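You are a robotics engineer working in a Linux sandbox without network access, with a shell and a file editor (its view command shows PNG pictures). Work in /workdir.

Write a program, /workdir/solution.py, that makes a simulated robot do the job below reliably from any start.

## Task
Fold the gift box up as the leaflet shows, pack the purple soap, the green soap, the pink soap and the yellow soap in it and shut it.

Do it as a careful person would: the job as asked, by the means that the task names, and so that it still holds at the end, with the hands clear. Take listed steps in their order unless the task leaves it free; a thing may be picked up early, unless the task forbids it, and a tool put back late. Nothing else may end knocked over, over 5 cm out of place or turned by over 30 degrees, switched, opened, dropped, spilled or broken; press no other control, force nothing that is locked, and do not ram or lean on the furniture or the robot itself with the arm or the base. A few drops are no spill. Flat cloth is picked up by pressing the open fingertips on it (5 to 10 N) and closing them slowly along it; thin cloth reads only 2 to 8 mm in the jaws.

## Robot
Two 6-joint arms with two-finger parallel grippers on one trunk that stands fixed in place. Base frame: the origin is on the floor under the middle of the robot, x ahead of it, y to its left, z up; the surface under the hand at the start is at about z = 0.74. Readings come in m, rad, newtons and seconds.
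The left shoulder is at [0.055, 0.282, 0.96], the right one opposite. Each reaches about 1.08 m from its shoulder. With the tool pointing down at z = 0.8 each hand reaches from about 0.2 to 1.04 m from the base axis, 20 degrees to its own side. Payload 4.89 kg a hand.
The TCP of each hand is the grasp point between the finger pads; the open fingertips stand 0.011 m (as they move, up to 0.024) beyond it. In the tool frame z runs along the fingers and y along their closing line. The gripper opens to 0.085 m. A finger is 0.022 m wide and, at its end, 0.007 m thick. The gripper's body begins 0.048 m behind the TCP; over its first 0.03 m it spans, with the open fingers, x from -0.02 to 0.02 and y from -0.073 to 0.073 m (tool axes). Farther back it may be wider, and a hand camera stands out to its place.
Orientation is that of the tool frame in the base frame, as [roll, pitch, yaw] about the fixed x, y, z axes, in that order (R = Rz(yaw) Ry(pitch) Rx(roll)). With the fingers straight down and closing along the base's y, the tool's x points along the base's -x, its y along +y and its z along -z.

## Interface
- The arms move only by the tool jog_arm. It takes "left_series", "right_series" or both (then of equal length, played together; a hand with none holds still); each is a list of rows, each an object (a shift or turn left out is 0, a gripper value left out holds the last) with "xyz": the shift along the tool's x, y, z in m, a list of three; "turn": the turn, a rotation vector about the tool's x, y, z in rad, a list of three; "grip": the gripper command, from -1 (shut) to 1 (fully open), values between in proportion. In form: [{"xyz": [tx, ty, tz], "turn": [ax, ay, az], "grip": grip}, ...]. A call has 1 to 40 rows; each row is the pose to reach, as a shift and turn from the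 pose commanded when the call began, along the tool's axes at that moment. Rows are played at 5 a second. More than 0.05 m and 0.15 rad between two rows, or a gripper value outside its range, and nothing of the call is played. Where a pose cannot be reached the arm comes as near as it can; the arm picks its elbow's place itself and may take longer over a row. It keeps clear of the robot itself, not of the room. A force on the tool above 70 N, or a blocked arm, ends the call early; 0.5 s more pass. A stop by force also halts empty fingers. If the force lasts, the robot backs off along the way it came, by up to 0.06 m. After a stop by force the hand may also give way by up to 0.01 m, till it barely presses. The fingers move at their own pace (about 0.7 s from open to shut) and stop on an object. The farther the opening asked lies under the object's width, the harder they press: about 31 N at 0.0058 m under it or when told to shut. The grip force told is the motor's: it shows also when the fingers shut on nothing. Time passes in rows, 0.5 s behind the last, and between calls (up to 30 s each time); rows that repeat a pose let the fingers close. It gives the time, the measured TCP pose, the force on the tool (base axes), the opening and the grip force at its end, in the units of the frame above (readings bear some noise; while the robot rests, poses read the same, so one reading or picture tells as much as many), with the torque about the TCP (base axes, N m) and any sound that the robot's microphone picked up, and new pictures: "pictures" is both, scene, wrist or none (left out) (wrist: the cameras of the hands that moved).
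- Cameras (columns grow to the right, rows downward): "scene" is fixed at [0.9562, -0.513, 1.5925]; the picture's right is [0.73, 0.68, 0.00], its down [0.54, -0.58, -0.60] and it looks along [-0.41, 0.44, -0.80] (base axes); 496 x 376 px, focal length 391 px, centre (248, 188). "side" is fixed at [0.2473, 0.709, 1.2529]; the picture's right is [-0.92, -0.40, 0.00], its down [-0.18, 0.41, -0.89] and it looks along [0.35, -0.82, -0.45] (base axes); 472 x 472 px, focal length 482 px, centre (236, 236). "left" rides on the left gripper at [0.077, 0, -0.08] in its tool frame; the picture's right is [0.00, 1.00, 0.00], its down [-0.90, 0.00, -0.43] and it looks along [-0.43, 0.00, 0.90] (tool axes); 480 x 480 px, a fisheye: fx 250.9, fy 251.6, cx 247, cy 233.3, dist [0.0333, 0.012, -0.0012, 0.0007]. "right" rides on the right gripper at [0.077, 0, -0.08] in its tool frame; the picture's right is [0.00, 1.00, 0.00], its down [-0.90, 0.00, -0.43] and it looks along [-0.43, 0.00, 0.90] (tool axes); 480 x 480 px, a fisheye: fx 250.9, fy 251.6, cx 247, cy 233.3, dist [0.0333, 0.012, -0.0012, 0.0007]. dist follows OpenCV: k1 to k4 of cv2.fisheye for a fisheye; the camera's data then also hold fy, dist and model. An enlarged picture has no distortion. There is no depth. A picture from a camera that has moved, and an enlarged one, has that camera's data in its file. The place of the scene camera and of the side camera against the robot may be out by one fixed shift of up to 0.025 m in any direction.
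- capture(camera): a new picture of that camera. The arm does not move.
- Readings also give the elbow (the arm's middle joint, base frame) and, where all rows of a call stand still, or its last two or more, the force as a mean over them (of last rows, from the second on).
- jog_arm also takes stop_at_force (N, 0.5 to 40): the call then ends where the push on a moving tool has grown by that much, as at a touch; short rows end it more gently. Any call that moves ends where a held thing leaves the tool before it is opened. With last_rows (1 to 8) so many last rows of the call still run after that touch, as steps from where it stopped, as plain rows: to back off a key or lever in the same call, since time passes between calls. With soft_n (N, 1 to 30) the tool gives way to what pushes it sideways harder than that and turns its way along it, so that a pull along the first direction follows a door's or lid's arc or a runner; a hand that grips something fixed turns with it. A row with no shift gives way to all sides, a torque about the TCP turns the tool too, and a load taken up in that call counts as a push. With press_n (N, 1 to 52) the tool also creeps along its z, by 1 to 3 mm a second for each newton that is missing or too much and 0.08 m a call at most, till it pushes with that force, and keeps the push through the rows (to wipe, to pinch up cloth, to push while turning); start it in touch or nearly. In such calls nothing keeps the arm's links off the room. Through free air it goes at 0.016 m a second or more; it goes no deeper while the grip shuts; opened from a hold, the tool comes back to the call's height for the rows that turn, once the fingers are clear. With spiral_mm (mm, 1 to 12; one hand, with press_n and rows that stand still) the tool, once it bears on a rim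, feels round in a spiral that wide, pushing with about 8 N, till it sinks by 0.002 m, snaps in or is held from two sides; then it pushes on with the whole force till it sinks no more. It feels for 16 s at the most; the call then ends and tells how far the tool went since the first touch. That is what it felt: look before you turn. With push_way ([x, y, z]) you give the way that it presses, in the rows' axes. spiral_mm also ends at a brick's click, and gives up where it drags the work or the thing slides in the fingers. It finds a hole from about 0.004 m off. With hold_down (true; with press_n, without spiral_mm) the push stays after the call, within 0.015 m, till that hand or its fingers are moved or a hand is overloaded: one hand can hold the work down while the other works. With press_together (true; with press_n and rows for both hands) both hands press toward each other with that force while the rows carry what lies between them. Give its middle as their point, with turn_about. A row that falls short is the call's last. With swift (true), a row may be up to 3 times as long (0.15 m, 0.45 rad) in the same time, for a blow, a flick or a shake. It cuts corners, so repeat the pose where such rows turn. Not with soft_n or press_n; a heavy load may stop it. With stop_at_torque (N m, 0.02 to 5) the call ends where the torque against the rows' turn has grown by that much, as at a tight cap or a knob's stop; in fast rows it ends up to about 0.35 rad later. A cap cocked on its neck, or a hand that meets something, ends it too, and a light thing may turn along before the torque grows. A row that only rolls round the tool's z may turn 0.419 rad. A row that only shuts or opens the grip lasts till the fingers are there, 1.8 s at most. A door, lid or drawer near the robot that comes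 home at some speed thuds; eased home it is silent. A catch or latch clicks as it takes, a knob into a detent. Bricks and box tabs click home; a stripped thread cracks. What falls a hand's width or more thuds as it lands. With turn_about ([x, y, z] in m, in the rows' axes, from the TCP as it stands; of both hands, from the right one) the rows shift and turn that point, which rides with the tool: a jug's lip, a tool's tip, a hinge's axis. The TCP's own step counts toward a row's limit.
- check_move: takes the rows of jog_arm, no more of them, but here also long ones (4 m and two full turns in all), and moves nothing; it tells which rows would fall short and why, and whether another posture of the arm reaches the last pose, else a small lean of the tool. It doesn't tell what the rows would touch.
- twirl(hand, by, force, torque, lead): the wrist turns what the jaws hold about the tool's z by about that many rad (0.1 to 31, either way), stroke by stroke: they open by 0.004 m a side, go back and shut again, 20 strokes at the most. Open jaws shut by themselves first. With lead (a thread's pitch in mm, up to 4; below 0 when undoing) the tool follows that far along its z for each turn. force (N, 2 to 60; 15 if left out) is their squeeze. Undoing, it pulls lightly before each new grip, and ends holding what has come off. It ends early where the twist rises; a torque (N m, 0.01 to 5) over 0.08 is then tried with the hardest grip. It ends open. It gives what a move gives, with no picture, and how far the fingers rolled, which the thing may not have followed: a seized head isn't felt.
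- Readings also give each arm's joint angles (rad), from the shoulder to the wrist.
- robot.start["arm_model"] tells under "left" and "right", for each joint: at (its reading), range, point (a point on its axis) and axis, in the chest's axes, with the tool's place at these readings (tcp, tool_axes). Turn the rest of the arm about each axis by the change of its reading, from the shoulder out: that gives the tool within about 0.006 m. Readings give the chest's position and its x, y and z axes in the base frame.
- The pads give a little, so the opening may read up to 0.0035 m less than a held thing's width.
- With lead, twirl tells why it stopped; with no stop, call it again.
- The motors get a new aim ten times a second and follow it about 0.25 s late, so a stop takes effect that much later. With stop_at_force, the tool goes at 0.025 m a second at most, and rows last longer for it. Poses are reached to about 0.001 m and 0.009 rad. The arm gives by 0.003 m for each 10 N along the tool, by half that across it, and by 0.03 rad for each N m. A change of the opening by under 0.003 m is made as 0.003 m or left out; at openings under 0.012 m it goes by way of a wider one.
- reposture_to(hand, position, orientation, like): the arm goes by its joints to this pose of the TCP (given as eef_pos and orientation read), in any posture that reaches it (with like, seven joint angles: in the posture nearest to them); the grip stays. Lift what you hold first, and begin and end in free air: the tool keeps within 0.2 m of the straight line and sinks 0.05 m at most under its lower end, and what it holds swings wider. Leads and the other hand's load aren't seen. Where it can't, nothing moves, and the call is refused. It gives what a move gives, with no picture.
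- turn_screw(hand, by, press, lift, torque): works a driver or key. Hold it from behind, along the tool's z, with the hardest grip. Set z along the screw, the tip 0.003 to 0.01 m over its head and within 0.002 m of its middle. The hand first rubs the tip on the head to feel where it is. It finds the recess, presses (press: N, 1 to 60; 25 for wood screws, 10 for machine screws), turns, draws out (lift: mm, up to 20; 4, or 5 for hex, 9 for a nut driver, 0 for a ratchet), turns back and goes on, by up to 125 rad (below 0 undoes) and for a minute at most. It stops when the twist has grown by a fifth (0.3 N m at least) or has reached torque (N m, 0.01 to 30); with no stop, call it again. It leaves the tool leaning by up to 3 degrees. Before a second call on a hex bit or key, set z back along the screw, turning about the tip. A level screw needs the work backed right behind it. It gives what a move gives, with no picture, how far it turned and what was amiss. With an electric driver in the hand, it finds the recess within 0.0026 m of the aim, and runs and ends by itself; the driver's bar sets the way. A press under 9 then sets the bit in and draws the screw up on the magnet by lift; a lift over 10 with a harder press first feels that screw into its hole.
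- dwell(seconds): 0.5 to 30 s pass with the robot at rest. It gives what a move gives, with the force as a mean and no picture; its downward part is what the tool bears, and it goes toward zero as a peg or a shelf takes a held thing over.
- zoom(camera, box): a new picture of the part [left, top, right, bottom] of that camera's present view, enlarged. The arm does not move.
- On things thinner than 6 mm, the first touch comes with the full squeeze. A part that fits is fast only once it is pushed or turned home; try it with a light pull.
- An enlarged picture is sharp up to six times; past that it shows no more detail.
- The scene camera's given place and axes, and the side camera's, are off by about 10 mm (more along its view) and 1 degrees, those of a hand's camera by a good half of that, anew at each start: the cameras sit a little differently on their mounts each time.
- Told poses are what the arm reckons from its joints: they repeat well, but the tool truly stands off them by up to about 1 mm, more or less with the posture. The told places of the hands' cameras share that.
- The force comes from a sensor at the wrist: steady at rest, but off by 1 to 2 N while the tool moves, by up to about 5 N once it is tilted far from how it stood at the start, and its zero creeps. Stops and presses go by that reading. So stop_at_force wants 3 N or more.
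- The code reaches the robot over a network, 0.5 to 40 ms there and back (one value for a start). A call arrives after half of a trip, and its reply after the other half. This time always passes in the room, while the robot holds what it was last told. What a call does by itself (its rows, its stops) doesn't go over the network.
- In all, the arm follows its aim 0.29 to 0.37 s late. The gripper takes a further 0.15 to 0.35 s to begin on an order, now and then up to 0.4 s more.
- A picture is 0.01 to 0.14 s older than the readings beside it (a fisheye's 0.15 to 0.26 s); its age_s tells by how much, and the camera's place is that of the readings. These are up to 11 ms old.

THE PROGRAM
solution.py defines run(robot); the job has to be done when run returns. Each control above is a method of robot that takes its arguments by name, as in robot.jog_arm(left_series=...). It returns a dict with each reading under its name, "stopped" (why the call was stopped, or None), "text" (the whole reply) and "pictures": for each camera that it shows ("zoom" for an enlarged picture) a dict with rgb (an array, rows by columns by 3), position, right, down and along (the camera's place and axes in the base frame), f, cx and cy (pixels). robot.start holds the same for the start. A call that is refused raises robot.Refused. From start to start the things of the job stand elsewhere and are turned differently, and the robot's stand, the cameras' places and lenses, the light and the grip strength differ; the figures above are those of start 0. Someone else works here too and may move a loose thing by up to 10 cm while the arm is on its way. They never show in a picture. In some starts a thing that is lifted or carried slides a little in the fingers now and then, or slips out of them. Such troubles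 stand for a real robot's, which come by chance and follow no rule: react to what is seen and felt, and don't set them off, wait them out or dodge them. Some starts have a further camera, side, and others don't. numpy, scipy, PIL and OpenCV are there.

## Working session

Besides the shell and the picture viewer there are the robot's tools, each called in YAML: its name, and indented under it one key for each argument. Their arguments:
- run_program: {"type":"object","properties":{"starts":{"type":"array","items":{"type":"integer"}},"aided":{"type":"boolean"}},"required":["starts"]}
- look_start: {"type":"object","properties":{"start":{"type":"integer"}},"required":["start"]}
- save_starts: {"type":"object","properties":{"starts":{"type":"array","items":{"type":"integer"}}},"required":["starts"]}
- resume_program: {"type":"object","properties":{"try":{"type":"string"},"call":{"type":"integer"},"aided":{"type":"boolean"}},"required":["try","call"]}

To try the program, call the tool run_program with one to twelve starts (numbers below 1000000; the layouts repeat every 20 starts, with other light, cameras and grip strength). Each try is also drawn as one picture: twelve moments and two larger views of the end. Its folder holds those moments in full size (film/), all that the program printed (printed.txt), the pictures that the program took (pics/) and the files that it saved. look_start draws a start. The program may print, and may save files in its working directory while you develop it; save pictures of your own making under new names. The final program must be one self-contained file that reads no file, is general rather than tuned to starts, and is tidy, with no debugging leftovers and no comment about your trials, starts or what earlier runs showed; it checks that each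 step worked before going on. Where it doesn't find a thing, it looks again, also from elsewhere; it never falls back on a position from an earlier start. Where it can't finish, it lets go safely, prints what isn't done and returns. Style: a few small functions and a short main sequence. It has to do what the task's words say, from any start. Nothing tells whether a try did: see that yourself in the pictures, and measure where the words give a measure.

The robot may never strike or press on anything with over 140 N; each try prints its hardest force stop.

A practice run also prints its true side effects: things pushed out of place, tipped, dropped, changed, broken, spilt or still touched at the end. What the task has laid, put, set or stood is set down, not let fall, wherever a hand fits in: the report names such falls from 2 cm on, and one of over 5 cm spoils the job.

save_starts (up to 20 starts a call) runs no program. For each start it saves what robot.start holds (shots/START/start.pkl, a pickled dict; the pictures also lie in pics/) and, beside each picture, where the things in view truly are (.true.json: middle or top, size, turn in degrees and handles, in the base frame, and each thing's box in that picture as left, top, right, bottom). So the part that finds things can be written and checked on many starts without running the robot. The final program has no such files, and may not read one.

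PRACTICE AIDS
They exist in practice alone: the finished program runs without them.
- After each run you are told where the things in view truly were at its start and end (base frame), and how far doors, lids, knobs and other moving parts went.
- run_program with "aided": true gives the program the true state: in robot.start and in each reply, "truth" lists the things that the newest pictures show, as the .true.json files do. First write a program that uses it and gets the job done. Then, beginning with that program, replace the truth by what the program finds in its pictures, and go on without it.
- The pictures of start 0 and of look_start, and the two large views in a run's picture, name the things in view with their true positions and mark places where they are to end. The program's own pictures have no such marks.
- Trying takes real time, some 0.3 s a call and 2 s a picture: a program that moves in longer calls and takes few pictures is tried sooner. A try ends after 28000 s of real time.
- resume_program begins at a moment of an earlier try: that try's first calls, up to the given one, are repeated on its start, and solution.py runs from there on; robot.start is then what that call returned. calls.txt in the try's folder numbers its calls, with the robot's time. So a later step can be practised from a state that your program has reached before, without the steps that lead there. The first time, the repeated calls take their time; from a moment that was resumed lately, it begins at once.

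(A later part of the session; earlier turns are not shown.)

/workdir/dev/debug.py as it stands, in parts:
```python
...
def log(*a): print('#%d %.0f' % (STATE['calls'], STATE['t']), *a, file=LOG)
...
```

run_program:
  starts: [141,143,145,147,149,150,156,152]
  aided: true

```text
start 141: the program ran to its end; ended at 1082 s after 630 calls; force stops 0; side effects: gift soap was dropped, not set down; gift soap was dropped, not set down; soap was let fall 16 cm into its place; soap was let fall 16 cm into its place; picture: runs/049_start141/film.png
truly, at the start (base frame, m): gift box middle [0.516, 0.111, 0.741], turned 150.0 degrees; soap middle [0.635, 0.443, 0.75], turned -146.0 degrees; gift box inside top [0.516, 0.11, 0.742], turned 150.0 degrees; soap middle [0.54, 0.403, 0.75], turned 40.0 degrees; soap middle [0.457, -0.368, 0.75], turned 91.0 degrees; soap middle [0.696, -0.231, 0.75], turned -153.0 degrees; gift box inner wall middle [0.597, 0.251, 0.741], turned to -0.0 degrees (shut 90.0, open 0.0); gift box wall top middle [0.583, 0.227, 0.741], turned to -0.0 degrees (shut 90.0, open 0.0); gift box right front ear middle [0.472, 0.258, 0.741], turned to -0.0 degrees (shut 90.0, open 0.0); gift box left lid wing middle [0.501, -0.124, 0.741], turned to 0.0 degrees (shut 90.0, open 0.0); gift box front wall middle [0.569, 0.202, 0.741], turned to -0.0 degrees (shut 90.0, open 0.0); gift box left back ear middle [0.561, -0.036, 0.741], turned to 0.0 degrees (shut 90.0, open 0.0); gift box left side middle [0.614, 0.055, 0.741], turned to -0.0 degrees (shut 90.0, open 0.0); gift box right side middle [0.419, 0.166, 0.741], turned to -0.0 degrees (shut 90.0, open 0.0); gift box left front ear middle [0.666, 0.148, 0.741], turned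 to -0.0 degrees (shut 90.0, open 0.0); gift box lid middle [0.413, -0.07, 0.741], turned to 0.0 degrees (shut 90.0, open 0.0)
truly, at the end (base frame, m): gift box middle [0.507, 0.029, 0.741], turned -180.0 degrees; soap middle [0.539, 0.071, 0.752], turned 89.0 degrees; gift box inside top [0.507, 0.028, 0.742], turned -180.0 degrees; soap middle [0.477, 0.064, 0.752], turned -88.0 degrees; soap middle [0.553, -0.003, 0.752], turned -95.0 degrees; soap middle [0.54, 0.012, 0.772], turned 14.0 degrees; gift box back wall middle [0.507, -0.051, 0.767], turned to 87.4 degrees (shut 90.0, open 0.0); gift box lid middle [0.507, 0.023, 0.8], turned to 87.4 degrees (shut 90.0, open 0.0); gift box right back ear middle [0.449, -0.048, 0.767], turned to 89.5 degrees (shut 90.0, open 0.0); gift box left back ear middle [0.566, -0.048, 0.767], turned to 89.4 degrees (shut 90.0, open 0.0); gift box right lid wing middle [0.426, 0.029, 0.78], turned to 93.3 degrees (shut 90.0, open 0.0); gift box left lid wing middle [0.589, 0.029, 0.78], turned to 92.2 degrees (shut 90.0, open 0.0); gift box right side middle [0.422, 0.029, 0.767], turned to 90.2 degrees (shut 90.0, open 0.0); gift box left side middle [0.594, 0.029, 0.767], turned to 89.1 degrees (shut 90.0, open 0.0); gift box wall top middle [0.507, 0.107, 0.793], turned to 87.4 degrees (shut 90.0, open 0.0); gift box lid flap middle [0.507, 0.1, 0.785], turned to 91.2 degrees (shut 90.0, open 0.0)
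truly, parts that move: gift box inner wall turns from 90 (shut) to 0 (open) degrees: -0 at the start, -0 to 133.9 on the way, 91.8 at the end; gift box wall top turns from 90 (shut) to 0 (open) degrees: -0 at the start, -0.5 to 89 on the way, 87.4 at the end; gift box right front ear turns from 90 (shut) to 0 (open) degrees: -0 at the start, -9.2 to 150.1 on the way, 89.6 at the end; gift box left lid wing turns from 90 (shut) to 0 (open) degrees: 0 at the start, 0 to 155.7 on the way, 92.2 at the end; gift box front wall turns from 90 (shut) to 0 (open) degrees: -0 at the start, -0 to 90.6 on the way, 89.5 at the end; gift box left back ear turns from 90 (shut) to 0 (open) degrees: 0 at the start, -6.9 to 152.3 on the way, 89.4 at the end; gift box left side turns from 90 (shut) to 0 (open) degrees: -0 at the start, -0 to 141 on the way, 89.1 at the end; gift box right side turns from 90 (shut) to 0 (open) degrees: -0 at the start, -0 to 142.2 on the way, 90.2 at the end

start 143: the program ran to its end; ended at 1291 s after 677 calls; force stops 0; side effects: gift soap was dropped, not set down; soap was let fall 15 cm into its place; picture: runs/049_start143/film.png
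truly, at the start (base frame, m): gift box middle [0.588, 0.044, 0.741], turned 147.0 degrees; soap middle [0.5, 0.293, 0.75], turned 121.0 degrees; gift box inside top [0.588, 0.043, 0.742], turned 147.0 degrees; soap middle [0.624, 0.39, 0.75], turned 126.0 degrees; soap middle [0.608, -0.473, 0.75], turned 128.0 degrees; soap middle [0.678, -0.387, 0.75], turned 98.0 degrees; gift box inner wall middle [0.676, 0.181, 0.741], turned to -0.0 degrees (shut 90.0, open 0.0); gift box wall top middle [0.661, 0.157, 0.741], turned to -0.0 degrees (shut 90.0, open 0.0); gift box front wall middle [0.645, 0.133, 0.741], turned to -0.0 degrees (shut 90.0, open 0.0); gift box left front ear middle [0.74, 0.073, 0.741], turned to -0.0 degrees (shut 90.0, open 0.0); gift box right front ear middle [0.552, 0.194, 0.741], turned to -0.0 degrees (shut 90.0, open 0.0); gift box left lid wing middle [0.561, -0.189, 0.741], turned to 0.0 degrees (shut 90.0, open 0.0); leaflet middle [0.941, 0.049, 0.873], turned -81.0 degrees; gift box left side middle [0.683, -0.016, 0.741], turned to -0.0 degrees (shut 90.0, open 0.0); gift box right side middle [0.494, 0.105, 0.741], turned to 0.0 degrees (shut 90.0, open 0.0); gift box left back ear middle [0.626, -0.105, 0.741], turned to 0.0 degrees (shut 90.0, open 0.0)
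truly, at the end (base frame, m): gift box middle [0.597, 0.025, 0.741], turned 179.0 degrees; soap middle [0.628, 0.06, 0.752], turned -92.0 degrees; gift box inside top [0.597, 0.024, 0.742], turned 179.0 degrees; soap middle [0.566, 0.061, 0.752], turned -91.0 degrees; soap middle [0.628, -0.01, 0.752], turned 89.0 degrees; soap middle [0.565, -0.009, 0.752], turned -90.0 degrees; gift box lid flap middle [0.593, -0.241, 0.851], turned to 53.4 degrees (shut 90.0, open 0.0); gift box lid middle [0.594, -0.171, 0.792], turned to 12.2 degrees (shut 90.0, open 0.0); gift box left lid wing middle [0.676, -0.166, 0.812], turned to 93.0 degrees (shut 90.0, open 0.0); gift box right lid wing middle [0.513, -0.163, 0.812], turned to 93.1 degrees (shut 90.0, open 0.0); gift box wall top middle [0.599, 0.102, 0.793], turned to 87.8 degrees (shut 90.0, open 0.0); gift box front wall middle [0.599, 0.105, 0.767], turned to 89.5 degrees (shut 90.0, open 0.0); gift box inner wall middle [0.599, 0.1, 0.768], turned to 91.4 degrees (shut 90.0, open 0.0); gift box right front ear middle [0.542, 0.103, 0.767], turned to 89.6 degrees (shut 90.0, open 0.0); gift box left front ear middle [0.655, 0.101, 0.766], turned to 89.6 degrees (shut 90.0, open 0.0); gift box right side middle [0.511, 0.026, 0.767], turned to 89.1 degrees (shut 90.0, open 0.0)
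truly, parts that move: gift box inner wall turns from 90 (shut) to 0 (open) degrees: -0 at the start, -0 to 134 on the way, 91.4 at the end; gift box wall top turns from 90 (shut) to 0 (open) degrees: -0 at the start, -0.4 to 89.5 on the way, 87.8 at the end; gift box front wall turns from 90 (shut) to 0 (open) degrees: -0 at the start, -0 to 90.6 on the way, 89.5 at the end; gift box left front ear turns from 90 (shut) to 0 (open) degrees: -0 at the start, -9 to 151.7 on the way, 89.6 at the end; gift box right front ear turns from 90 (shut) to 0 (open) degrees: -0 at the start, -7.1 to 150.5 on the way, 89.6 at the end; gift box left lid wing turns from 90 (shut) to 0 (open) degrees: 0 at the start, 0 to 156.2 on the way, 93 at the end; gift box left side turns from 90 (shut) to 0 (open) degrees: -0 at the start, -0 to 142.1 on the way, 90.5 at the end; gift box right side turns from 90 (shut) to 0 (open) degrees: 0 at the start, 0 to 141.1 on the way, 89.1 at the end

start 145: the program ran to its end; ended at 987 s after 530 calls; force stops 0; side effects: none; picture: runs/049_start145/film.png
truly, at the start (base frame, m): gift box middle [0.601, 0.114, 0.741], turned -173.0 degrees; soap middle [0.574, 0.324, 0.751], turned -156.0 degrees; gift box inside top [0.602, 0.113, 0.742], turned -173.0 degrees; soap middle [0.626, 0.455, 0.75], turned -124.0 degrees; soap middle [0.616, -0.363, 0.75], turned -60.0 degrees; soap middle [0.727, -0.472, 0.75], turned -10.0 degrees; gift box lid flap middle [0.638, -0.189, 0.741], turned to 0.0 degrees (shut 90.0, open 0.0); gift box lid middle [0.626, -0.092, 0.741], turned to -0.0 degrees (shut 90.0, open 0.0); gift box inner wall middle [0.582, 0.275, 0.741], turned to -0.0 degrees (shut 90.0, open 0.0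); gift box right lid wing middle [0.525, -0.108, 0.741], turned to 0.0 degrees (shut 90.0, open 0.0); gift box wall top middle [0.585, 0.247, 0.741], turned to -0.0 degrees (shut 90.0, open 0.0); gift box front wall middle [0.589, 0.219, 0.741], turned to -0.0 degrees (shut 90.0, open 0.0); gift box left lid wing middle [0.729, -0.083, 0.741], turned to 0.0 degrees (shut 90.0, open 0.0); gift box left front ear middle [0.7, 0.233, 0.741], turned to -0.0 degrees (shut 90.0, open 0.0); gift box right front ear middle [0.478, 0.207, 0.741], turned to -0.0 degrees (shut 90.0, open 0.0); gift box left side middle [0.713, 0.128, 0.741], turned to -0.0 degrees (shut 90.0, open 0.0)
truly, at the end (base frame, m): gift box middle [0.582, 0.023, 0.741], turned -177.0 degrees; soap middle [0.549, 0.056, 0.752], turned 92.0 degrees; gift box inside top [0.582, 0.022, 0.742], turned -177.0 degrees; soap middle [0.611, 0.058, 0.752], turned -88.0 degrees; soap middle [0.551, -0.015, 0.752], turned -87.0 degrees; soap middle [0.614, -0.012, 0.752], turned -87.0 degrees; gift box back wall middle [0.586, -0.057, 0.767], turned to 87.7 degrees (shut 90.0, open 0.0); gift box lid middle [0.582, 0.018, 0.793], turned to 92.0 degrees (shut 90.0, open 0.0); gift box right back ear middle [0.527, -0.057, 0.767], turned to 89.5 degrees (shut 90.0, open 0.0); gift box left back ear middle [0.644, -0.051, 0.767], turned to 89.5 degrees (shut 90.0, open 0.0); gift box right lid wing middle [0.5, 0.018, 0.773], turned to 91.6 degrees (shut 90.0, open 0.0); gift box left lid wing middle [0.664, 0.025, 0.773], turned to 92.2 degrees (shut 90.0, open 0.0); gift box right side middle [0.496, 0.019, 0.767], turned to 89.2 degrees (shut 90.0, open 0.0); gift box left side middle [0.669, 0.027, 0.767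], turned to 89.2 degrees (shut 90.0, open 0.0); gift box wall top middle [0.579, 0.101, 0.793], turned to 87.2 degrees (shut 90.0, open 0.0); gift box front wall middle [0.579, 0.103, 0.767], turned to 89.5 degrees (shut 90.0, open 0.0)
truly, parts that move: gift box lid flap turns from 90 (shut) to 0 (open) degrees: 0 at the start, 0 to 105.3 on the way, 87.8 at the end; gift box lid turns from 90 (shut) to 0 (open) degrees: -0 at the start, -0 to 92 on the way, 92 at the end; gift box inner wall turns from 90 (shut) to 0 (open) degrees: -0 at the start, -0 to 128.9 on the way, 92 at the end; gift box right lid wing turns from 90 (shut) to 0 (open) degrees: 0 at the start, 0 to 154.5 on the way, 91.6 at the end; gift box wall top turns from 90 (shut) to 0 (open) degrees: -0 at the start, -0 to 88.7 on the way, 87.2 at the end; gift box front wall turns from 90 (shut) to 0 (open) degrees: -0 at the start, -0 to 90.5 on the way, 89.5 at the end; gift box left lid wing turns from 90 (shut) to 0 (open) degrees: 0 at the start, 0 to 155.6 on the way, 92.2 at the end; gift box left front ear turns from 90 (shut) to 0 (open) degrees: -0 at the start, -8 to 148.6 on the way, 89.6 at the end

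start 147: the program ran to its end; ended at 1240 s after 669 calls; force stops 0; side effects: gift soap was dropped, not set down; soap was let fall 5 cm into its place; picture: runs/049_start147/film.png
truly, at the start (base frame, m): gift box middle [0.776, 0.008, 0.741], turned 155.0 degrees; soap middle [0.853, 0.262, 0.75], turned -139.0 degrees; gift box inside top [0.775, 0.007, 0.742], turned 155.0 degrees; soap middle [0.703, 0.307, 0.75], turned 33.0 degrees; soap middle [0.923, -0.217, 0.75], turned 11.0 degrees; soap middle [0.66, -0.393, 0.75], turned -118.0 degrees; gift box lid flap middle [0.646, -0.268, 0.741], turned to 0.0 degrees (shut 90.0, open 0.0); gift box lid middle [0.687, -0.18, 0.741], turned to 0.0 degrees (shut 90.0, open 0.0); gift box right lid wing middle [0.593, -0.139, 0.741], turned to 0.0 degrees (shut 90.0, open 0.0); gift box left lid wing middle [0.779, -0.227, 0.741], turned to 0.0 degrees (shut 90.0, open 0.0); gift box back wall middle [0.731, -0.087, 0.741], turned to -0.0 degrees (shut 90.0, open 0.0); gift box right back ear middle [0.63, -0.039, 0.741], turned to 0.0 degrees (shut 90.0, open 0.0); gift box left back ear middle [0.832, -0.134, 0.741], turned to 0.0 degrees (shut 90.0, open 0.0); gift box right side middle [0.674, 0.056, 0.741], turned to -0.0 degrees (shut 90.0, open 0.0); gift box right front ear middle [0.72, 0.152, 0.741], turned to -0.0 degrees (shut 90.0, open 0.0); gift box left side middle [0.877, -0.039, 0.741], turned to -0.0 degrees (shut 90.0, open 0.0)
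truly, at the end (base frame, m): gift box middle [0.686, 0.03, 0.741], turned 179.0 degrees; soap middle [0.716, 0.063, 0.752], turned 89.0 degrees; gift box inside top [0.686, 0.029, 0.742], turned 179.0 degrees; soap middle [0.653, 0.065, 0.752], turned -92.0 degrees; soap middle [0.715, -0.003, 0.752], turned -91.0 degrees; soap middle [0.653, -0.004, 0.752], turned -92.0 degrees; gift box back wall middle [0.684, -0.05, 0.767], turned to 87.7 degrees (shut 90.0, open 0.0); gift box lid middle [0.686, 0.025, 0.793], turned to 91.9 degrees (shut 90.0, open 0.0); gift box right back ear middle [0.626, -0.046, 0.767], turned to 89.5 degrees (shut 90.0, open 0.0); gift box left back ear middle [0.743, -0.048, 0.767], turned to 89.5 degrees (shut 90.0, open 0.0); gift box right lid wing middle [0.604, 0.031, 0.773], turned to 91.5 degrees (shut 90.0, open 0.0); gift box left lid wing middle [0.768, 0.027, 0.773], turned to 92.8 degrees (shut 90.0, open 0.0); gift box right side middle [0.6, 0.032, 0.767], turned to 89.2 degrees (shut 90.0, open 0.0); gift box left side middle [0.773, 0.028, 0.767], turned to 89.2 degrees (shut 90.0, open 0.0); gift box wall top middle [0.688, 0.108, 0.793], turned to 87.0 degrees (shut 90.0, open 0.0); gift box lid flap middle [0.688, 0.102, 0.772], turned to 87.8 degrees (shut 90.0, open 0.0)
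truly, parts that move: gift box lid flap turns from 90 (shut) to 0 (open) degrees: 0 at the start, 0 to 100.8 on the way, 87.8 at the end; gift box lid turns from 90 (shut) to 0 (open) degrees: 0 at the start, 0 to 91.9 on the way, 91.9 at the end; gift box right lid wing turns from 90 (shut) to 0 (open) degrees: 0 at the start, 0 to 154.2 on the way, 91.5 at the end; gift box left lid wing turns from 90 (shut) to 0 (open) degrees: 0 at the start, 0 to 156.8 on the way, 92.8 at the end; gift box back wall turns from 90 (shut) to 0 (open) degrees: -0 at the start, -1.4 to 90.5 on the way, 87.7 at the end; gift box right back ear turns from 90 (shut) to 0 (open) degrees: 0 at the start, -5 to 153.9 on the way, 89.5 at the end; gift box left back ear turns from 90 (shut) to 0 (open) degrees: 0 at the start, -7.7 to 150.4 on the way, 89.5 at the end; gift box right side turns from 90 (shut) to 0 (open) degrees: -0 at the start, -0 to 140.1 on the way, 89.2 at the end

start 149: the program ran to its end; ended at 1061 s after 572 calls; force stops 0; side effects: gift soap was dropped, not set down; gift soap was dropped, not set down; soap was let fall 18 cm into its place; soap was let fall 16 cm into its place; picture: runs/049_start149/film.png
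truly, at the start (base frame, m): gift box middle [0.747, 0.013, 0.741], turned 153.0 degrees; soap middle [0.866, 0.205, 0.75], turned -126.0 degrees; gift box inside top [0.746, 0.012, 0.742], turned 153.0 degrees; soap middle [0.61, 0.43, 0.75], turned -10.0 degrees; soap middle [0.744, -0.386, 0.75], turned -111.0 degrees; soap middle [0.764, -0.494, 0.75], turned -46.0 degrees; gift box right front ear middle [0.696, 0.159, 0.741], turned to -0.0 degrees (shut 90.0, open 0.0); gift box right side middle [0.647, 0.064, 0.741], turned to -0.0 degrees (shut 90.0, open 0.0); gift box lid flap middle [0.608, -0.259, 0.741], turned to 0.0 degrees (shut 90.0, open 0.0); gift box lid middle [0.652, -0.172, 0.741], turned to 0.0 degrees (shut 90.0, open 0.0); gift box front wall middle [0.795, 0.107, 0.741], turned to -0.0 degrees (shut 90.0, open 0.0); gift box wall top middle [0.808, 0.132, 0.741], turned to -0.0 degrees (shut 90.0, open 0.0); gift box right lid wing middle [0.559, -0.128, 0.741], turned to 0.0 degrees (shut 90.0, open 0.0); gift box inner wall middle [0.821, 0.157, 0.741], turned to -0.0 degrees (shut 90.0, open 0.0); gift box right back ear middle [0.6, -0.03, 0.741], turned to 0.0 degrees (shut 90.0, open 0.0); gift box left lid wing middle [0.742, -0.222, 0.741], turned to 0.0 degrees (shut 90.0, open 0.0)
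truly, at the end (base frame, m): gift box middle [0.648, 0.028, 0.741], turned -180.0 degrees; soap middle [0.677, 0.063, 0.752], turned -90.0 degrees; gift box inside top [0.648, 0.026, 0.742], turned -180.0 degrees; soap middle [0.614, 0.059, 0.752], turned -90.0 degrees; soap middle [0.679, -0.013, 0.752], turned 90.0 degrees; soap middle [0.616, -0.008, 0.752], turned 90.0 degrees; gift box back wall middle [0.648, -0.053, 0.767], turned to 87.7 degrees (shut 90.0, open 0.0); gift box right back ear middle [0.589, -0.05, 0.767], turned to 89.5 degrees (shut 90.0, open 0.0); gift box lid middle [0.648, 0.022, 0.793], turned to 92.5 degrees (shut 90.0, open 0.0); gift box left back ear middle [0.706, -0.05, 0.767], turned to 89.5 degrees (shut 90.0, open 0.0); gift box right lid wing middle [0.566, 0.026, 0.772], turned to 93.0 degrees (shut 90.0, open 0.0); gift box left lid wing middle [0.729, 0.026, 0.772], turned to 92.8 degrees (shut 90.0, open 0.0); gift box right side middle [0.561, 0.027, 0.767], turned to 89.3 degrees (shut 90.0, open 0.0); gift box left side middle [0.734, 0.028, 0.767], turned to 89.3 degrees (shut 90.0, open 0.0); gift box wall top middle [0.648, 0.105, 0.793], turned to 87.3 degrees (shut 90.0, open 0.0); gift box front wall middle [0.648, 0.107, 0.767], turned to 89.5 degrees (shut 90.0, open 0.0)
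truly, parts that move: gift box right front ear turns from 90 (shut) to 0 (open) degrees: -0 at the start, -8 to 153.5 on the way, 89.6 at the end; gift box right side turns from 90 (shut) to 0 (open) degrees: -0 at the start, -0 to 141.6 on the way, 89.3 at the end; gift box lid flap turns from 90 (shut) to 0 (open) degrees: 0 at the start, 0 to 103 on the way, 87.3 at the end; gift box lid turns from 90 (shut) to 0 (open) degrees: 0 at the start, 0 to 92.5 on the way, 92.5 at the end; gift box front wall turns from 90 (shut) to 0 (open) degrees: -0 at the start, -0 to 90.5 on the way, 89.5 at the end; gift box wall top turns from 90 (shut) to 0 (open) degrees: -0 at the start, -0 to 88.8 on the way, 87.3 at the end; gift box right lid wing turns from 90 (shut) to 0 (open) degrees: 0 at the start, 0 to 156.8 on the way, 93 at the end; gift box inner wall turns from 90 (shut) to 0 (open) degrees: -0 at the start, -0 to 130.1 on the way, 91.9 at the end

start 150: the program ran to its end; ended at 993 s after 545 calls; force stops 0; side effects: gift soap was dropped, not set down; soap was let fall 8 cm into its place; picture: runs/049_start150/film.png
truly, at the start (base frame, m): gift box middle [0.719, 0.068, 0.741], turned -170.0 degrees; soap middle [0.915, 0.146, 0.75], turned -158.0 degrees; gift box inside top [0.72, 0.067, 0.742], turned -170.0 degrees; soap middle [0.824, 0.313, 0.75], turned 131.0 degrees; soap middle [0.792, -0.398, 0.75], turned 108.0 degrees; soap middle [0.623, -0.32, 0.75], turned 107.0 degrees; gift box lid flap middle [0.772, -0.233, 0.741], turned to 0.0 degrees (shut 90.0, open 0.0); gift box right lid wing middle [0.655, -0.158, 0.741], turned to 0.0 degrees (shut 90.0, open 0.0); gift box lid middle [0.755, -0.137,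 0.741], turned to 0.0 degrees (shut 90.0, open 0.0); gift box right front ear middle [0.591, 0.153, 0.741], turned to -0.0 degrees (shut 90.0, open 0.0); gift box left lid wing middle [0.857, -0.122, 0.741], turned to 0.0 degrees (shut 90.0, open 0.0); gift box right back ear middle [0.628, -0.055, 0.741], turned to 0.0 degrees (shut 90.0, open 0.0); gift box inner wall middle [0.691, 0.227, 0.741], turned to -0.0 degrees (shut 90.0, open 0.0); gift box wall top middle [0.696, 0.2, 0.741], turned to -0.0 degrees (shut 90.0, open 0.0); gift box back wall middle [0.738, -0.036, 0.741], turned to -0.0 degrees (shut 90.0, open 0.0); gift box front wall middle [0.701, 0.172, 0.741], turned to -0.0 degrees (shut 90.0, open 0.0)
truly, at the end (base frame, m): gift box middle [0.686, 0.025, 0.741], turned -178.0 degrees; soap middle [0.714, 0.062, 0.752], turned 92.0 degrees; gift box inside top [0.686, 0.024, 0.742], turned -178.0 degrees; soap middle [0.652, 0.058, 0.752], turned 92.0 degrees; soap middle [0.717, -0.008, 0.752], turned -89.0 degrees; soap middle [0.654, -0.011, 0.752], turned 93.0 degrees; gift box back wall middle [0.689, -0.055, 0.767], turned to 87.7 degrees (shut 90.0, open 0.0); gift box lid middle [0.686, 0.02, 0.794], turned to 91.9 degrees (shut 90.0, open 0.0); gift box right back ear middle [0.63, -0.054, 0.767], turned to 89.5 degrees (shut 90.0, open 0.0); gift box left back ear middle [0.747, -0.05, 0.767], turned to 89.5 degrees (shut 90.0, open 0.0); gift box right lid wing middle [0.604, 0.02, 0.773], turned to 91.7 degrees (shut 90.0, open 0.0); gift box left lid wing middle [0.767, 0.027, 0.773], turned to 93.9 degrees (shut 90.0, open 0.0); gift box right side middle [0.599, 0.022, 0.767], turned to 89.2 degrees (shut 90.0, open 0.0); gift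 box left side middle [0.772, 0.029, 0.767], turned to 89.2 degrees (shut 90.0, open 0.0); gift box wall top middle [0.683, 0.103, 0.793], turned to 87.1 degrees (shut 90.0, open 0.0); gift box front wall middle [0.683, 0.105, 0.767], turned to 89.5 degrees (shut 90.0, open 0.0)
truly, parts that move: gift box lid flap turns from 90 (shut) to 0 (open) degrees: 0 at the start, 0 to 103 on the way, 87.9 at the end; gift box right lid wing turns from 90 (shut) to 0 (open) degrees: 0 at the start, 0 to 154.5 on the way, 91.7 at the end; gift box lid turns from 90 (shut) to 0 (open) degrees: 0 at the start, 0 to 91.9 on the way, 91.9 at the end; gift box right front ear turns from 90 (shut) to 0 (open) degrees: -0 at the start, -7 to 152.1 on the way, 89.6 at the end; gift box left lid wing turns from 90 (shut) to 0 (open) degrees: 0 at the start, 0 to 158.4 on the way, 93.9 at the end; gift box right back ear turns from 90 (shut) to 0 (open) degrees: 0 at the start, -7 to 154.5 on the way, 89.5 at the end; gift box inner wall turns from 90 (shut) to 0 (open) degrees: -0 at the start, -0 to 138.2 on the way, 92.1 at the end; gift box wall top turns from 90 (shut) to 0 (open) degrees: -0 at the start, -0 to 88.6 on the way, 87.1 at the end

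start 156: the program ran to its end; ended at 979 s after 534 calls; force stops 0; side effects: gift soap was dropped, not set down; soap was let fall 5 cm into its place; picture: runs/049_start156/film.png
truly, at the start (base frame, m): gift box middle [0.737, -0.055, 0.741], turned 4.0 degrees; soap middle [0.558, 0.41, 0.75], turned 168.0 degrees; gift box inside top [0.737, -0.053, 0.742], turned 4.0 degrees; soap middle [0.758, 0.335, 0.75], turned -174.0 degrees; soap middle [0.869, -0.374, 0.75], turned 76.0 degrees; soap middle [0.718, -0.386, 0.75], turned 155.0 degrees; gift box lid flap middle [0.716, 0.25, 0.741], turned to 0.0 degrees (shut 90.0, open 0.0); gift box lid middle [0.723, 0.153, 0.741], turned to 0.0 degrees (shut 90.0, open 0.0); gift box left lid wing middle [0.62, 0.149, 0.741], turned to 0.0 degrees (shut 90.0, open 0.0); gift box right lid wing middle [0.825, 0.163, 0.741], turned to 0.0 degrees (shut 90.0, open 0.0); gift box back wall middle [0.73, 0.051, 0.741], turned to -0.0 degrees (shut 90.0, open 0.0); gift box inner wall middle [0.748, -0.216, 0.741], turned to -0.0 degrees (shut 90.0, open 0.0); gift box left back ear middle [0.618, 0.043, 0.741], turned to 0.0 degrees (shut 90.0, open 0.0); gift box wall top middle [0.746, -0.188, 0.741], turned to -0.0 degrees (shut 90.0, open 0.0); gift box left front ear middle [0.632, -0.168, 0.741], turned to -0.0 degrees (shut 90.0, open 0.0); gift box right back ear middle [0.841, 0.058, 0.741], turned to 0.0 degrees (shut 90.0, open 0.0)
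truly, at the end (base frame, m): gift box middle [0.653, -0.033, 0.741], turned -2.0 degrees; soap middle [0.602, -0.017, 0.752], turned 103.0 degrees; gift box inside top [0.653, -0.032, 0.742], turned -2.0 degrees; soap middle [0.619, -0.071, 0.764], turned -88.0 degrees; soap middle [0.682, -0.066, 0.752], turned 89.0 degrees; soap middle [0.685, 0.003, 0.752], turned 88.0 degrees; gift box back wall middle [0.655, 0.048, 0.767], turned to 87.4 degrees (shut 90.0, open 0.0); gift box lid middle [0.653, -0.027, 0.799], turned to 87.9 degrees (shut 90.0, open 0.0); gift box left back ear middle [0.596, 0.046, 0.767], turned to 89.4 degrees (shut 90.0, open 0.0); gift box right back ear middle [0.713, 0.043, 0.767], turned to 89.4 degrees (shut 90.0, open 0.0); gift box left lid wing middle [0.571, -0.03, 0.779], turned to 92.3 degrees (shut 90.0, open 0.0); gift box right lid wing middle [0.734, -0.034, 0.779], turned to 92.8 degrees (shut 90.0, open 0.0); gift box left side middle [0.566, -0.031, 0.767], turned to 89.1 degrees (shut 90.0, open 0.0); gift box right side middle [0.739, -0.035, 0.767], turned to 89.0 degrees (shut 90.0, open 0.0); gift box wall top middle [0.65, -0.11, 0.793], turned to 86.9 degrees (shut 90.0, open 0.0); gift box lid flap middle [0.651, -0.104, 0.783], turned to 89.9 degrees (shut 90.0, open 0.0)
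truly, parts that move: gift box lid flap turns from 90 (shut) to 0 (open) degrees: 0 at the start, 0 to 106.3 on the way, 89.9 at the end; gift box lid turns from 90 (shut) to 0 (open) degrees: 0 at the start, 0 to 87.9 on the way, 87.9 at the end; gift box left lid wing turns from 90 (shut) to 0 (open) degrees: 0 at the start, 0 to 155.7 on the way, 92.3 at the end; gift box right lid wing turns from 90 (shut) to 0 (open) degrees: 0 at the start, 0 to 156.6 on the way, 92.8 at the end; gift box back wall turns from 90 (shut) to 0 (open) degrees: -0 at the start, -1.3 to 90.5 on the way, 87.4 at the end; gift box inner wall turns from 90 (shut) to 0 (open) degrees: -0 at the start, -0 to 127.7 on the way, 93.6 at the end; gift box left back ear turns from 90 (shut) to 0 (open) degrees: 0 at the start, -6.6 to 149.3 on the way, 89.4 at the end; gift box wall top turns from 90 (shut) to 0 (open) degrees: -0 at the start, -0 to 88.6 on the way, 86.9 at the end

start 152: the program ran to its end; ended at 1205 s after 647 calls; force stops 0; side effects: none; picture: runs/049_start152/film.png
truly, at the start (base frame, m): gift box middle [0.615, 0.032, 0.741], turned 166.0 degrees; soap middle [0.751, 0.37, 0.75], turned -112.0 degrees; gift box inside top [0.615, 0.031, 0.742], turned 166.0 degrees; soap middle [0.531, 0.218, 0.751], turned 79.0 degrees; soap middle [0.722, -0.523, 0.75], turned -36.0 degrees; soap middle [0.71, -0.399, 0.75], turned -105.0 degrees; gift box wall top middle [0.647, 0.162, 0.741], turned to 0.0 degrees (shut 90.0, open 0.0); gift box front wall middle [0.64, 0.135, 0.741], turned to -0.0 degrees (shut 90.0, open 0.0); gift box inner wall middle [0.654, 0.189, 0.741], turned to 0.0 degrees (shut 90.0, open 0.0); gift box right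 front ear middle [0.532, 0.162, 0.741], turned to -0.0 degrees (shut 90.0, open 0.0); gift box left front ear middle [0.749, 0.109, 0.741], turned to -0.0 degrees (shut 90.0, open 0.0); gift box right side middle [0.506, 0.059, 0.741], turned to -0.0 degrees (shut 90.0, open 0.0); gift box left lid wing middle [0.664, -0.198, 0.741], turned to 0.0 degrees (shut 90.0, open 0.0); gift box lid flap middle [0.542, -0.265, 0.741], turned to 0.0 degrees (shut 90.0, open 0.0); gift box lid middle [0.565, -0.17, 0.741], turned to -0.0 degrees (shut 90.0, open 0.0); gift box left side middle [0.724, 0.005, 0.741], turned to -0.0 degrees (shut 90.0, open 0.0)
truly, at the end (base frame, m): gift box middle [0.647, 0.031, 0.741], turned 179.0 degrees; soap middle [0.678, 0.06, 0.752], turned 89.0 degrees; gift box inside top [0.647, 0.029, 0.742], turned 179.0 degrees; soap middle [0.616, -0.005, 0.752], turned 89.0 degrees; soap middle [0.677, -0.007, 0.752], turned -92.0 degrees; soap middle [0.616, 0.067, 0.752], turned -91.0 degrees; gift box back wall middle [0.646, -0.05, 0.767], turned to 87.7 degrees (shut 90.0, open 0.0); gift box lid middle [0.647, 0.025, 0.793], turned to 92.3 degrees (shut 90.0, open 0.0); gift box right back ear middle [0.587, -0.046, 0.767], turned to 89.5 degrees (shut 90.0, open 0.0); gift box left back ear middle [0.704, -0.048, 0.767], turned to 89.5 degrees (shut 90.0, open 0.0); gift box right lid wing middle [0.566, 0.03, 0.773], turned to 92.7 degrees (shut 90.0, open 0.0); gift box left lid wing middle [0.729, 0.027, 0.773], turned to 93.3 degrees (shut 90.0, open 0.0); gift box right side middle [0.561, 0.032, 0.767], turned to 89.2 degrees (shut 90.0, open 0.0); gift box left side middle [0.734, 0.029, 0.767], turned to 89.2 degrees (shut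 90.0, open 0.0); gift box wall top middle [0.649, 0.108, 0.793], turned to 87.0 degrees (shut 90.0, open 0.0); gift box front wall middle [0.649, 0.11, 0.767], turned to 89.5 degrees (shut 90.0, open 0.0)
truly, parts that move: gift box wall top turns from 90 (shut) to 0 (open) degrees: 0 at the start, 0 to 88.7 on the way, 87 at the end; gift box front wall turns from 90 (shut) to 0 (open) degrees: -0 at the start, -0 to 90.5 on the way, 89.5 at the end; gift box inner wall turns from 90 (shut) to 0 (open) degrees: 0 at the start, 0 to 128.3 on the way, 92.2 at the end; gift box right front ear turns from 90 (shut) to 0 (open) degrees: -0 at the start, -8.9 to 150.4 on the way, 89.6 at the end; gift box left front ear turns from 90 (shut) to 0 (open) degrees: -0 at the start, -6.6 to 153.5 on the way, 89.6 at the end; gift box right side turns from 90 (shut) to 0 (open) degrees: -0 at the start, -0 to 142 on the way, 89.2 at the end; gift box left lid wing turns from 90 (shut) to 0 (open) degrees: 0 at the start, 0 to 157.2 on the way, 93.3 at the end; gift box lid flap turns from 90 (shut) to 0 (open) degrees: 0 at the start, 0 to 101.4 on the way, 87.5 at the end
```

```bash
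cd /workdir; cat > dev/pk.sh <<'E'
#!/bin/bash
# pk.sh RUN STARTS: short logs from packing on
for s in $2; do echo "== $s"; sed -n "/===== ${3:-pack}/,\$p" /workdir/runs/$1_start$s/log.txt | grep -v "shot dropped\|thud" | sed -E 's/  */ /g; s/ [LR][BF]E=(8[5-9]|9[0-2])\??//g; s/ [LR]S=(8[3-9]|90)\??//g; s/ FW=(89|90)\??//; s/ IW=9[0-2]\??//; s/ WT=[0-9]+\??//; s/ [LR]LW=9.\??//g; s/ flap=5.\??//; s/^#([0-9]+) [0-9]+/\1/; s/\[ /[/g; s/ F \[[^]]*\]//; s/ n[0-9]+ m[0-9.]+ x[0-9]+ \([^)]*\)//; s/ \([-0-9 ]+\) top/ top/; s/ tip//; s/([0-9])\.[0-9]? /\1 /g; s/([0-9])\.[0-9]?\]/\1]/g; s/; the commanded.*//' | cut -c1-110; done
E
chmod +x dev/pk.sh; dev/pk.sh 049 "149 150 156"
```

```text
== 149
336 ===== pack
342 v32 purple top20 r0 err [-4 -1 ] -0 z10 tilt 0
344 down 42 True l [-110 -284 5] gap 55.7
350 INJECT purple [-29 -85 0 ]
351 soaps (-37, -167, 10, 180)
353 packed purple False [-37 -166 0 ] BW=30? lid=3?
358 v33 purple top20 r0 err [-5 -1] 0 z10 tilt 180
360 down 42 True l [-30 -165 5] gap 54.8
366 v34 ok err [1 0] 0 back=31 | BW=30 lid=3?
368 set l [-30 -33 7] gap 42.0
373 packed purple True [-33 -37 0 ] BW=30 lid=3?
379 v35 green top20 r0 err [-3 -1] 1 z10 tilt 0
381 down 42 True l [40 -399 4] gap 54.8
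387 INJECT green [23 -103 0 ]
388 soaps (-30, -34, 12, 180) (28, -116, 10, 0)
390 packed green False [26 -129 0 ] BW=30? lid=3?
395 v36 green top20 r0 err [-1 3] -1 z10 tilt 0
397 down 42 True l [29 -119 5] gap 54.8
403 v37 ok err [1 0] -0 back=38 | BW=30 lid=3?
405 set l [31 -33 8] gap 42.0
410 packed green True [34 -33 0 ] BW=30 lid=3?
416 v38 pink top20 r0 err [-2 -0] 0 z10 tilt 0
418 down 42 True r [-9 442 5] gap 55.7
424 INJECT pink [24 107 0 ]
425 soaps (-31, -34, 12, 180) (31, -30, 12, 0) (-6, 72, 14, 5)
427 packed pink False [1 78 0 ] BW=8 lid=3
433 v39 pink top20 r0 err [-0 -2] 1 z14 tilt 5
435 down 62 False l [-5 75 4] gap 75.2
440 set l [-0 -185 2] gap 62.5
445 packed pink False [-1 -189 0 ] BW=8? lid=3?
451 v40 pink top20 r1 err [-5 -1] -0 z10 tilt 0
453 down 42 True l [4 -185 5] gap 55.2
459 v41 ok err [0 -0] 0 back=11 | BW=8 lid=3?
461 set l [-31 36 7] gap 42.0
466 packed pink True [-28 26 0 ] BW=8 lid=3?
472 v42 yellow top20 r0 err [-2 0] 0 z10 tilt 0
475 v43 yellow top20 r0 err [-1 -0] 0 z10 tilt 0
477 down 42 True r [-112 523 4] gap 54.8
483 INJECT yellow [31 41 0 ]
484 soaps (-30, -35, 12, 180) (32, -31, 12, 0) (-31, 41, 12, 0) (31, 35, 12, 0)
486 packed yellow False [31 42 0 ] BW=8 lid=3?
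492 v44 yellow top20 r0 err [-1 -0] 1 z12 tilt 0
494 down 42 True l [31 35 5] gap 54.8
500 v45 ok err [1 -0] 0 back=9 | BW=8 lid=3?
502 set l [31 35 4] gap 42.0
507 packed yellow True [30 26 0 ] BW=8 lid=3?
507 ===== shut
513 v46 ok err [1 1] 0 back=8 lid=6 | BW=8? lid=3?
516 lid up r [0 70 211] gap 0.0
523 v47 ok err [1 2] 0 back=16 lid=13 | BW=17? lid=8?
526 lid up r [-0 70 211] gap 0.0
533 v48 ok err [1 2 ] 0 back=17 lid=15 | BW=18? lid=11?
536 lid up r [-0 70 212 ] gap 0.0
538 TROUBLE the lid does not come up
541 shot trouble BW=18 lid=11 tilt 0
549 v49 ok err [1 2] 0 back=18 lid=16 | BW=18? lid=11?
552 upright r [-0 87 152] gap 0.0
561 top l [-0 -54 56] gap 0.0
568 v50 ok err [0 3] -0 lid=89 | BW=88 lid=92 flap=87
572 DONE
== 150
352 ===== pack
358 v34 purple top20 r0 err [-3 2 ] 0 z10 tilt 0
360 down 42 True l [-44 -322 4] gap 55.1
366 INJECT purple [-26 -83 0 ]
367 soaps (-30, -165, 10, 180)
369 packed purple False [-29 -166 0 ] BW=29? lid=4?
374 v35 purple top20 r0 err [-3 1] 1 z10 tilt 180
376 down 42 True l [-27 -167 5] gap 54.8
383 v36 ok err [1 -1] 0 back=35 | BW=29 lid=4?
385 set l [-30 -33 7] gap 41.9
390 packed purple True [-28 -37 0 ] BW=29 lid=4?
395 v37 green top20 r0 err [-2 1] 1 z10 tilt 0
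397 down 42 True l [-133 -375 4] gap 54.8
403 INJECT green [31 -34 0 ]
404 soaps (-31, -33, 12, 180) (31, -29, 12, 0)
406 packed green False [31 -35 0 ] BW=29 lid=4?
411 v38 green top20 r0 err [-0 1] 0 z12 tilt 0
414 down 42 True l [31 -29 4] gap 55.1
420 v39 ok err [1 -1] 0 back=33 | BW=29 lid=4?
422 set l [31 -33 4] gap 41.9
427 packed green True [31 -31 0 ] BW=29 lid=4?
433 v40 pink top20 r0 err [-3 0] 1 z10 tilt 0
436 v41 pink top20 r0 err [-3 0] 0 z10 tilt 0
438 down 42 True r [-86 425 4] gap 55.1
445 INJECT pink [-36 160 0 ]
446 soaps (-31, -34, 12, 180) (31, -33, 12, 0) (-38, 146, 13, 1)
448 packed pink False [-33 154 0 ]
453 v42 pink top20 r0 err [-0 0] 2 z13 tilt 1
455 down 42 True r [-36 145 4] gap 55.4
461 v43 ok err [1 -0] 0 back=1 | lid=2?
463 set r [-31 35 4] gap 42.2
468 packed pink True [-29 45 0 ] lid=2?
474 v44 yellow top20 r0 err [-3 0] 1 z10 tilt 0
476 down 42 True r [125 398 4] gap 54.8
482 INJECT yellow [26 120 0 ]
483 soaps (-31, -34, 12, 180) (31, -34, 12, 0) (-31, 35, 12, 0) (22, 120, 12, 1)
485 packed yellow False [22 123 0 ] lid=3
490 v45 yellow top20 r0 err [-1 -0] 0 z12 tilt 1
493 down 42 True r [23 119 5] gap 55.4
500 v46 ok err [2 -0] 0 back=1 | lid=2?
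502 set r [31 35 5] gap 41.9
507 packed yellow True [29 39 0 ] BW=3 lid=2?
507 ===== shut
512 v47 ok err [2 -1] 0 back=6 lid=-1 | BW=3? lid=2?
515 lid up r [0 71 210] gap 0.0
522 v48 ok err [1 -1 ] 0 back=17 lid=10 | BW=14? lid=10?
525 upright r [-1 88 154 ] gap 0.0
534 top l [0 -55 56] gap 0.0
541 v49 ok err [2 1] 0 lid=90 | BW=88 lid=92 flap=88
545 DONE
== 156
320 ===== pack
327 v31 purple top20 r0 err [-2 0] 0 z10 tilt 0
329 down 42 True l [109 432 5] gap 55.1
335 INJECT purple [27 134 0 ]
336 soaps (25, 114, 12, 1)
338 packed purple False [26 122 0 ] BW=23 LBE=98 lid=2
343 v32 purple top20 r0 err [0 2] -1 z12 tilt 1
345 down 42 True l [24 116 5] gap 54.8
351 v33 ok err [0 0] -0 back=26 | BW=24 lid=3
353 set l [30 36 5] gap 42.0
358 packed purple True [32 41 0 ] BW=24 lid=3?
364 v34 green top20 r0 err [-1 1] 0 z10 tilt 0
366 down 42 True l [-75 444 5] gap 54.8
372 INJECT green [-31 74 0 ]
373 soaps (50, 12, 12, 0) (1, 43, 12, 180)
375 packed green False [0 50 0 ] BW=24 lid=3 RBE=84
381 v35 green top20 r0 err [0 -0] -1 z12 tilt 180
383 down 62 False r [1 43 5] gap 75.7
388 set r [-0 -185 3] gap 62.3
393 packed green False [0 -189 0 ] BW=24? lid=3? RBE=84?
399 v36 green top20 r0 err [-0 -0] 1 z10 tilt 180
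401 down 42 True r [1 -184 5 ] gap 54.8
407 v37 ok err [1 0] 0 back=28 | BW=24 lid=3? RBE=84
409 set r [31 -34 27] gap 42.0
414 packed green True [31 -25 0 ] BW=24 lid=3? RBE=84
419 v38 pink top20 r0 err [-3 0] -2 z10 tilt 0
421 down 42 True r [-219 -341 4] gap 54.8
427 INJECT pink [-35 -55 0 ]
428 soaps (50, 13, 12, 0) (31, -39, 23, 160) (-20, 5, 12, 180)
430 packed pink False [-20 -16 0 ] BW=24? lid=3? RBE=84
435 v39 pink top20 r0 err [0 -0] 1 z12 tilt 180
439 v40 pink top20 r0 err [0 -0] 1 z12 tilt 180
441 down 62 False r [-20 5 5] gap 74.8
446 set r [0 -184 3] gap 62.1
451 packed pink False [1 -189 0] BW=24? lid=3? RBE=84?
457 v41 pink top20 r0 err [-1 0] 1 z10 tilt 180
459 down 42 True r [1 -185 5 ] gap 54.8
465 v42 ok err [-0 0] 0 back=22 | BW=24 lid=3? RBE=84
467 set r [-30 -34 7] gap 42.0
472 packed pink True [-31 -36 0 ] BW=24 lid=3? RBE=84
478 v43 yellow top20 r0 err [-2 -0] 2 z10 tilt 0
480 down 42 True r [-66 -356 4] gap 54.8
483 !! stopped in row 21 (right hand): the held thing left the tool
485 packed yellow False [-32 -176 0 ] BW=24? lid=3? RBE=84
491 v44 yellow top20 r0 err [-1 -0] 1 z10 tilt 0
493 down 42 True r [-29 -174 4] gap 55.7
500 v45 ok err [-0 0] 0 back=22 | BW=24 lid=3? RBE=84
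502 set r [-31 36 6] gap 42.0
507 packed yellow True [-30 28 0 ] BW=24 lid=3? RBE=84
507 ===== shut
512 v46 ok err [0 0] 0 back=23 lid=5 | BW=24? lid=3? RBE=84
515 upright l [-0 87 152] gap 0.0
523 top r [0 -55 67] gap 0.0
530 v47 ok err [0 0] 0 lid=88 | BW=87 IW=94? lid=88 flap=90
534 DONE
```

```bash
cd /workdir; dev/pk.sh 049 "141 143" | grep -v " ok err\| True l \[\| True r \[\|z10 tilt 0" | cut -c1-100 | head -150
```

```text
== 141
357 ===== pack
370 !! stopped in row 3 (left hand): the held thing left the tool
372 packed purple False [-121 -407 0 ] BW=31
387 set l [-31 -34 6] gap 42.0
392 packed purple True [-30 -36 0 ] BW=31
405 INJECT green [31 -84 0 ]
406 soaps (-32, -32, 12, 0) (-34, -92, 21, 90)
408 packed green False [-26 -92 0 ] BW=31?
413 v39 green top42 r0 err [0 3] 0 z21 tilt 90
416 down 62 False l [-33 -95 26] gap 74.8
422 set l [-0 -184 40] gap 62.0
427 packed green False [5 -188 0 ] BW=31?
432 v40 green top42 r0 err [-0 0 ] -0 z21 tilt 90
439 set l [-0 -185 27 ] gap 20.0
456 packed green False [-10 -180 0 ] BW=31?
472 set l [31 -33 7] gap 42.8
477 packed green True [30 -33 0 ] BW=31
491 INJECT pink [-28 39 0 ]
492 soaps (-32, -34, 12, 0) (31, -34, 12, 0) (-27, 40, 12, 0)
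494 packed pink False [-26 38 0] BW=31
500 v44 pink top20 r0 err [0 1] 1 z12 tilt 0
504 !! stopped in row 3 (left hand): the held thing left the tool
506 packed pink False [-30 26 0] BW=31
511 v45 pink top20 r0 err [1 0] 0 z12 tilt 0
521 set l [-31 36 5 ] gap 42.0
526 packed pink True [-30 22 0 ] BW=31
543 INJECT yellow [37 75 0 ]
544 soaps (-31, -39, 12, 0) (31, -32, 12, 0) (-44, 34, 12, 0) (-32, 20, 32, 180)
546 packed yellow False [-26 18 0 ] BW=31
552 v49 yellow top62 r2 err [5 13 ] -23 z32 tilt 180
555 v50 yellow top62 r3 err [18 21] -89 z32 tilt 180
559 v51 yellow top62 r4 err [9 8] 18 z12 tilt 0
563 v52 yellow NONE r6.0
566 packed yellow False [-54 22 0 ] BW=31
572 v53 yellow NONE r6.3
587 packed yellow False [-46 18 0 ] BW=31?
592 v54 yellow NONE r4.0
595 packed yellow False [-54 22 0 ] BW=31
600 v55 yellow NONE r6.6
603 packed yellow False [-54 18 0 ] BW=31
603 ===== shut
611 upright r [0 87 151] gap 0.0
619 top l [0 -55 69] gap 0.0
630 DONE
== 143
342 ===== pack
356 INJECT purple [29 -55 0 ]
357 soaps (47, -33, 33, 90)
359 packed purple False [60 -12 0 ] BW=30? lid=4?
364 v34 purple top62 r0 err [0 -0] 82 z33 tilt 90
367 v35 purple top62 r0 err [0 -0] 83 z33 tilt 90
374 set l [0 -185 41] gap 19.9
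379 packed purple False [-6 -188 0 ] BW=30? lid=4
397 set l [-31 -33 7 ] gap 42.1
402 packed purple True [-30 -40 0 ] BW=30 lid=4?
415 INJECT green [29 -75 0 ]
416 soaps (-31, -33, 12, 0) (42, -151, 10, 180)
418 packed green False [38 -148 0 ] BW=30? lid=4?
423 v40 green top20 r0 err [0 2] -1 z10 tilt 180
433 set l [30 -33 7] gap 42.1
438 packed green True [29 -40 0 ] BW=30 lid=4?
452 INJECT pink [-31 90 0 ]
453 soaps (-31, -31, 12, 0) (31, -31, 12, 180) (28, 43, 12, 180)
455 packed pink False [24 47 0 ] BW=26 LS=91 lid=5 RBE=84
461 v43 pink top20 r0 err [0 0] -1 z12 tilt 180
463 down 42 False l [36 30 4] gap 55.0
468 set l [0 -184 2] gap 42.1
473 packed pink False [-1 -180 0 ] BW=26? LS=91 lid=5 RBE=84?
478 v44 pink top20 r0 err [-1 0] -0 z10 tilt 180
489 set l [-31 36 7] gap 42.1
494 packed pink True [-31 23 0 ] BW=26 LS=91 lid=5? RBE=84
508 INJECT yellow [30 124 0 ]
509 soaps (-30, -35, 12, 0) (32, -35, 12, 180) (-31, 36, 12, 180) (31, 108, 12, 0)
511 packed yellow False [31 116 0 ] LS=91 lid=4 RBE=93
517 v47 yellow top20 r0 err [0 -1] -1 z12 tilt 0
527 set r [30 35 4] gap 42.5
532 packed yellow True [32 43 0 ] BW=3 LS=91 lid=4?
532 ===== shut
540 lid up r [0 70 211] gap 0.0
550 lid up r [-0 69 210] gap 0.0
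560 lid up r [-1 70 210] gap 0.0
562 TROUBLE the lid does not come up
565 shot trouble BW=16 LS=91? lid=11 tilt 0
576 lid up r [-0 71 211] gap 0.0
586 lid up r [0 70 211] gap 0.0
596 lid up r [-0 69 210] gap 0.0
598 TROUBLE the lid does not come up
601 shot trouble BW=16 LS=91? lid=11 tilt 0
612 lid up r [0 71 211] gap 0.0
622 lid up r [0 70 211] gap 0.0
632 lid up r [0 70 210] gap 0.0
634 TROUBLE the lid does not come up
637 shot trouble BW=16 LS=91? lid=12 tilt 0
648 lid up r [0 69 209] gap 0.0
658 lid up r [-0 70 211] gap 0.0
668 lid up r [2 70 211] gap 0.0
670 TROUBLE the lid does not come up
673 shot trouble BW=16 lid=12 tilt 0
677 FAILED shut: the lid does not come up
```

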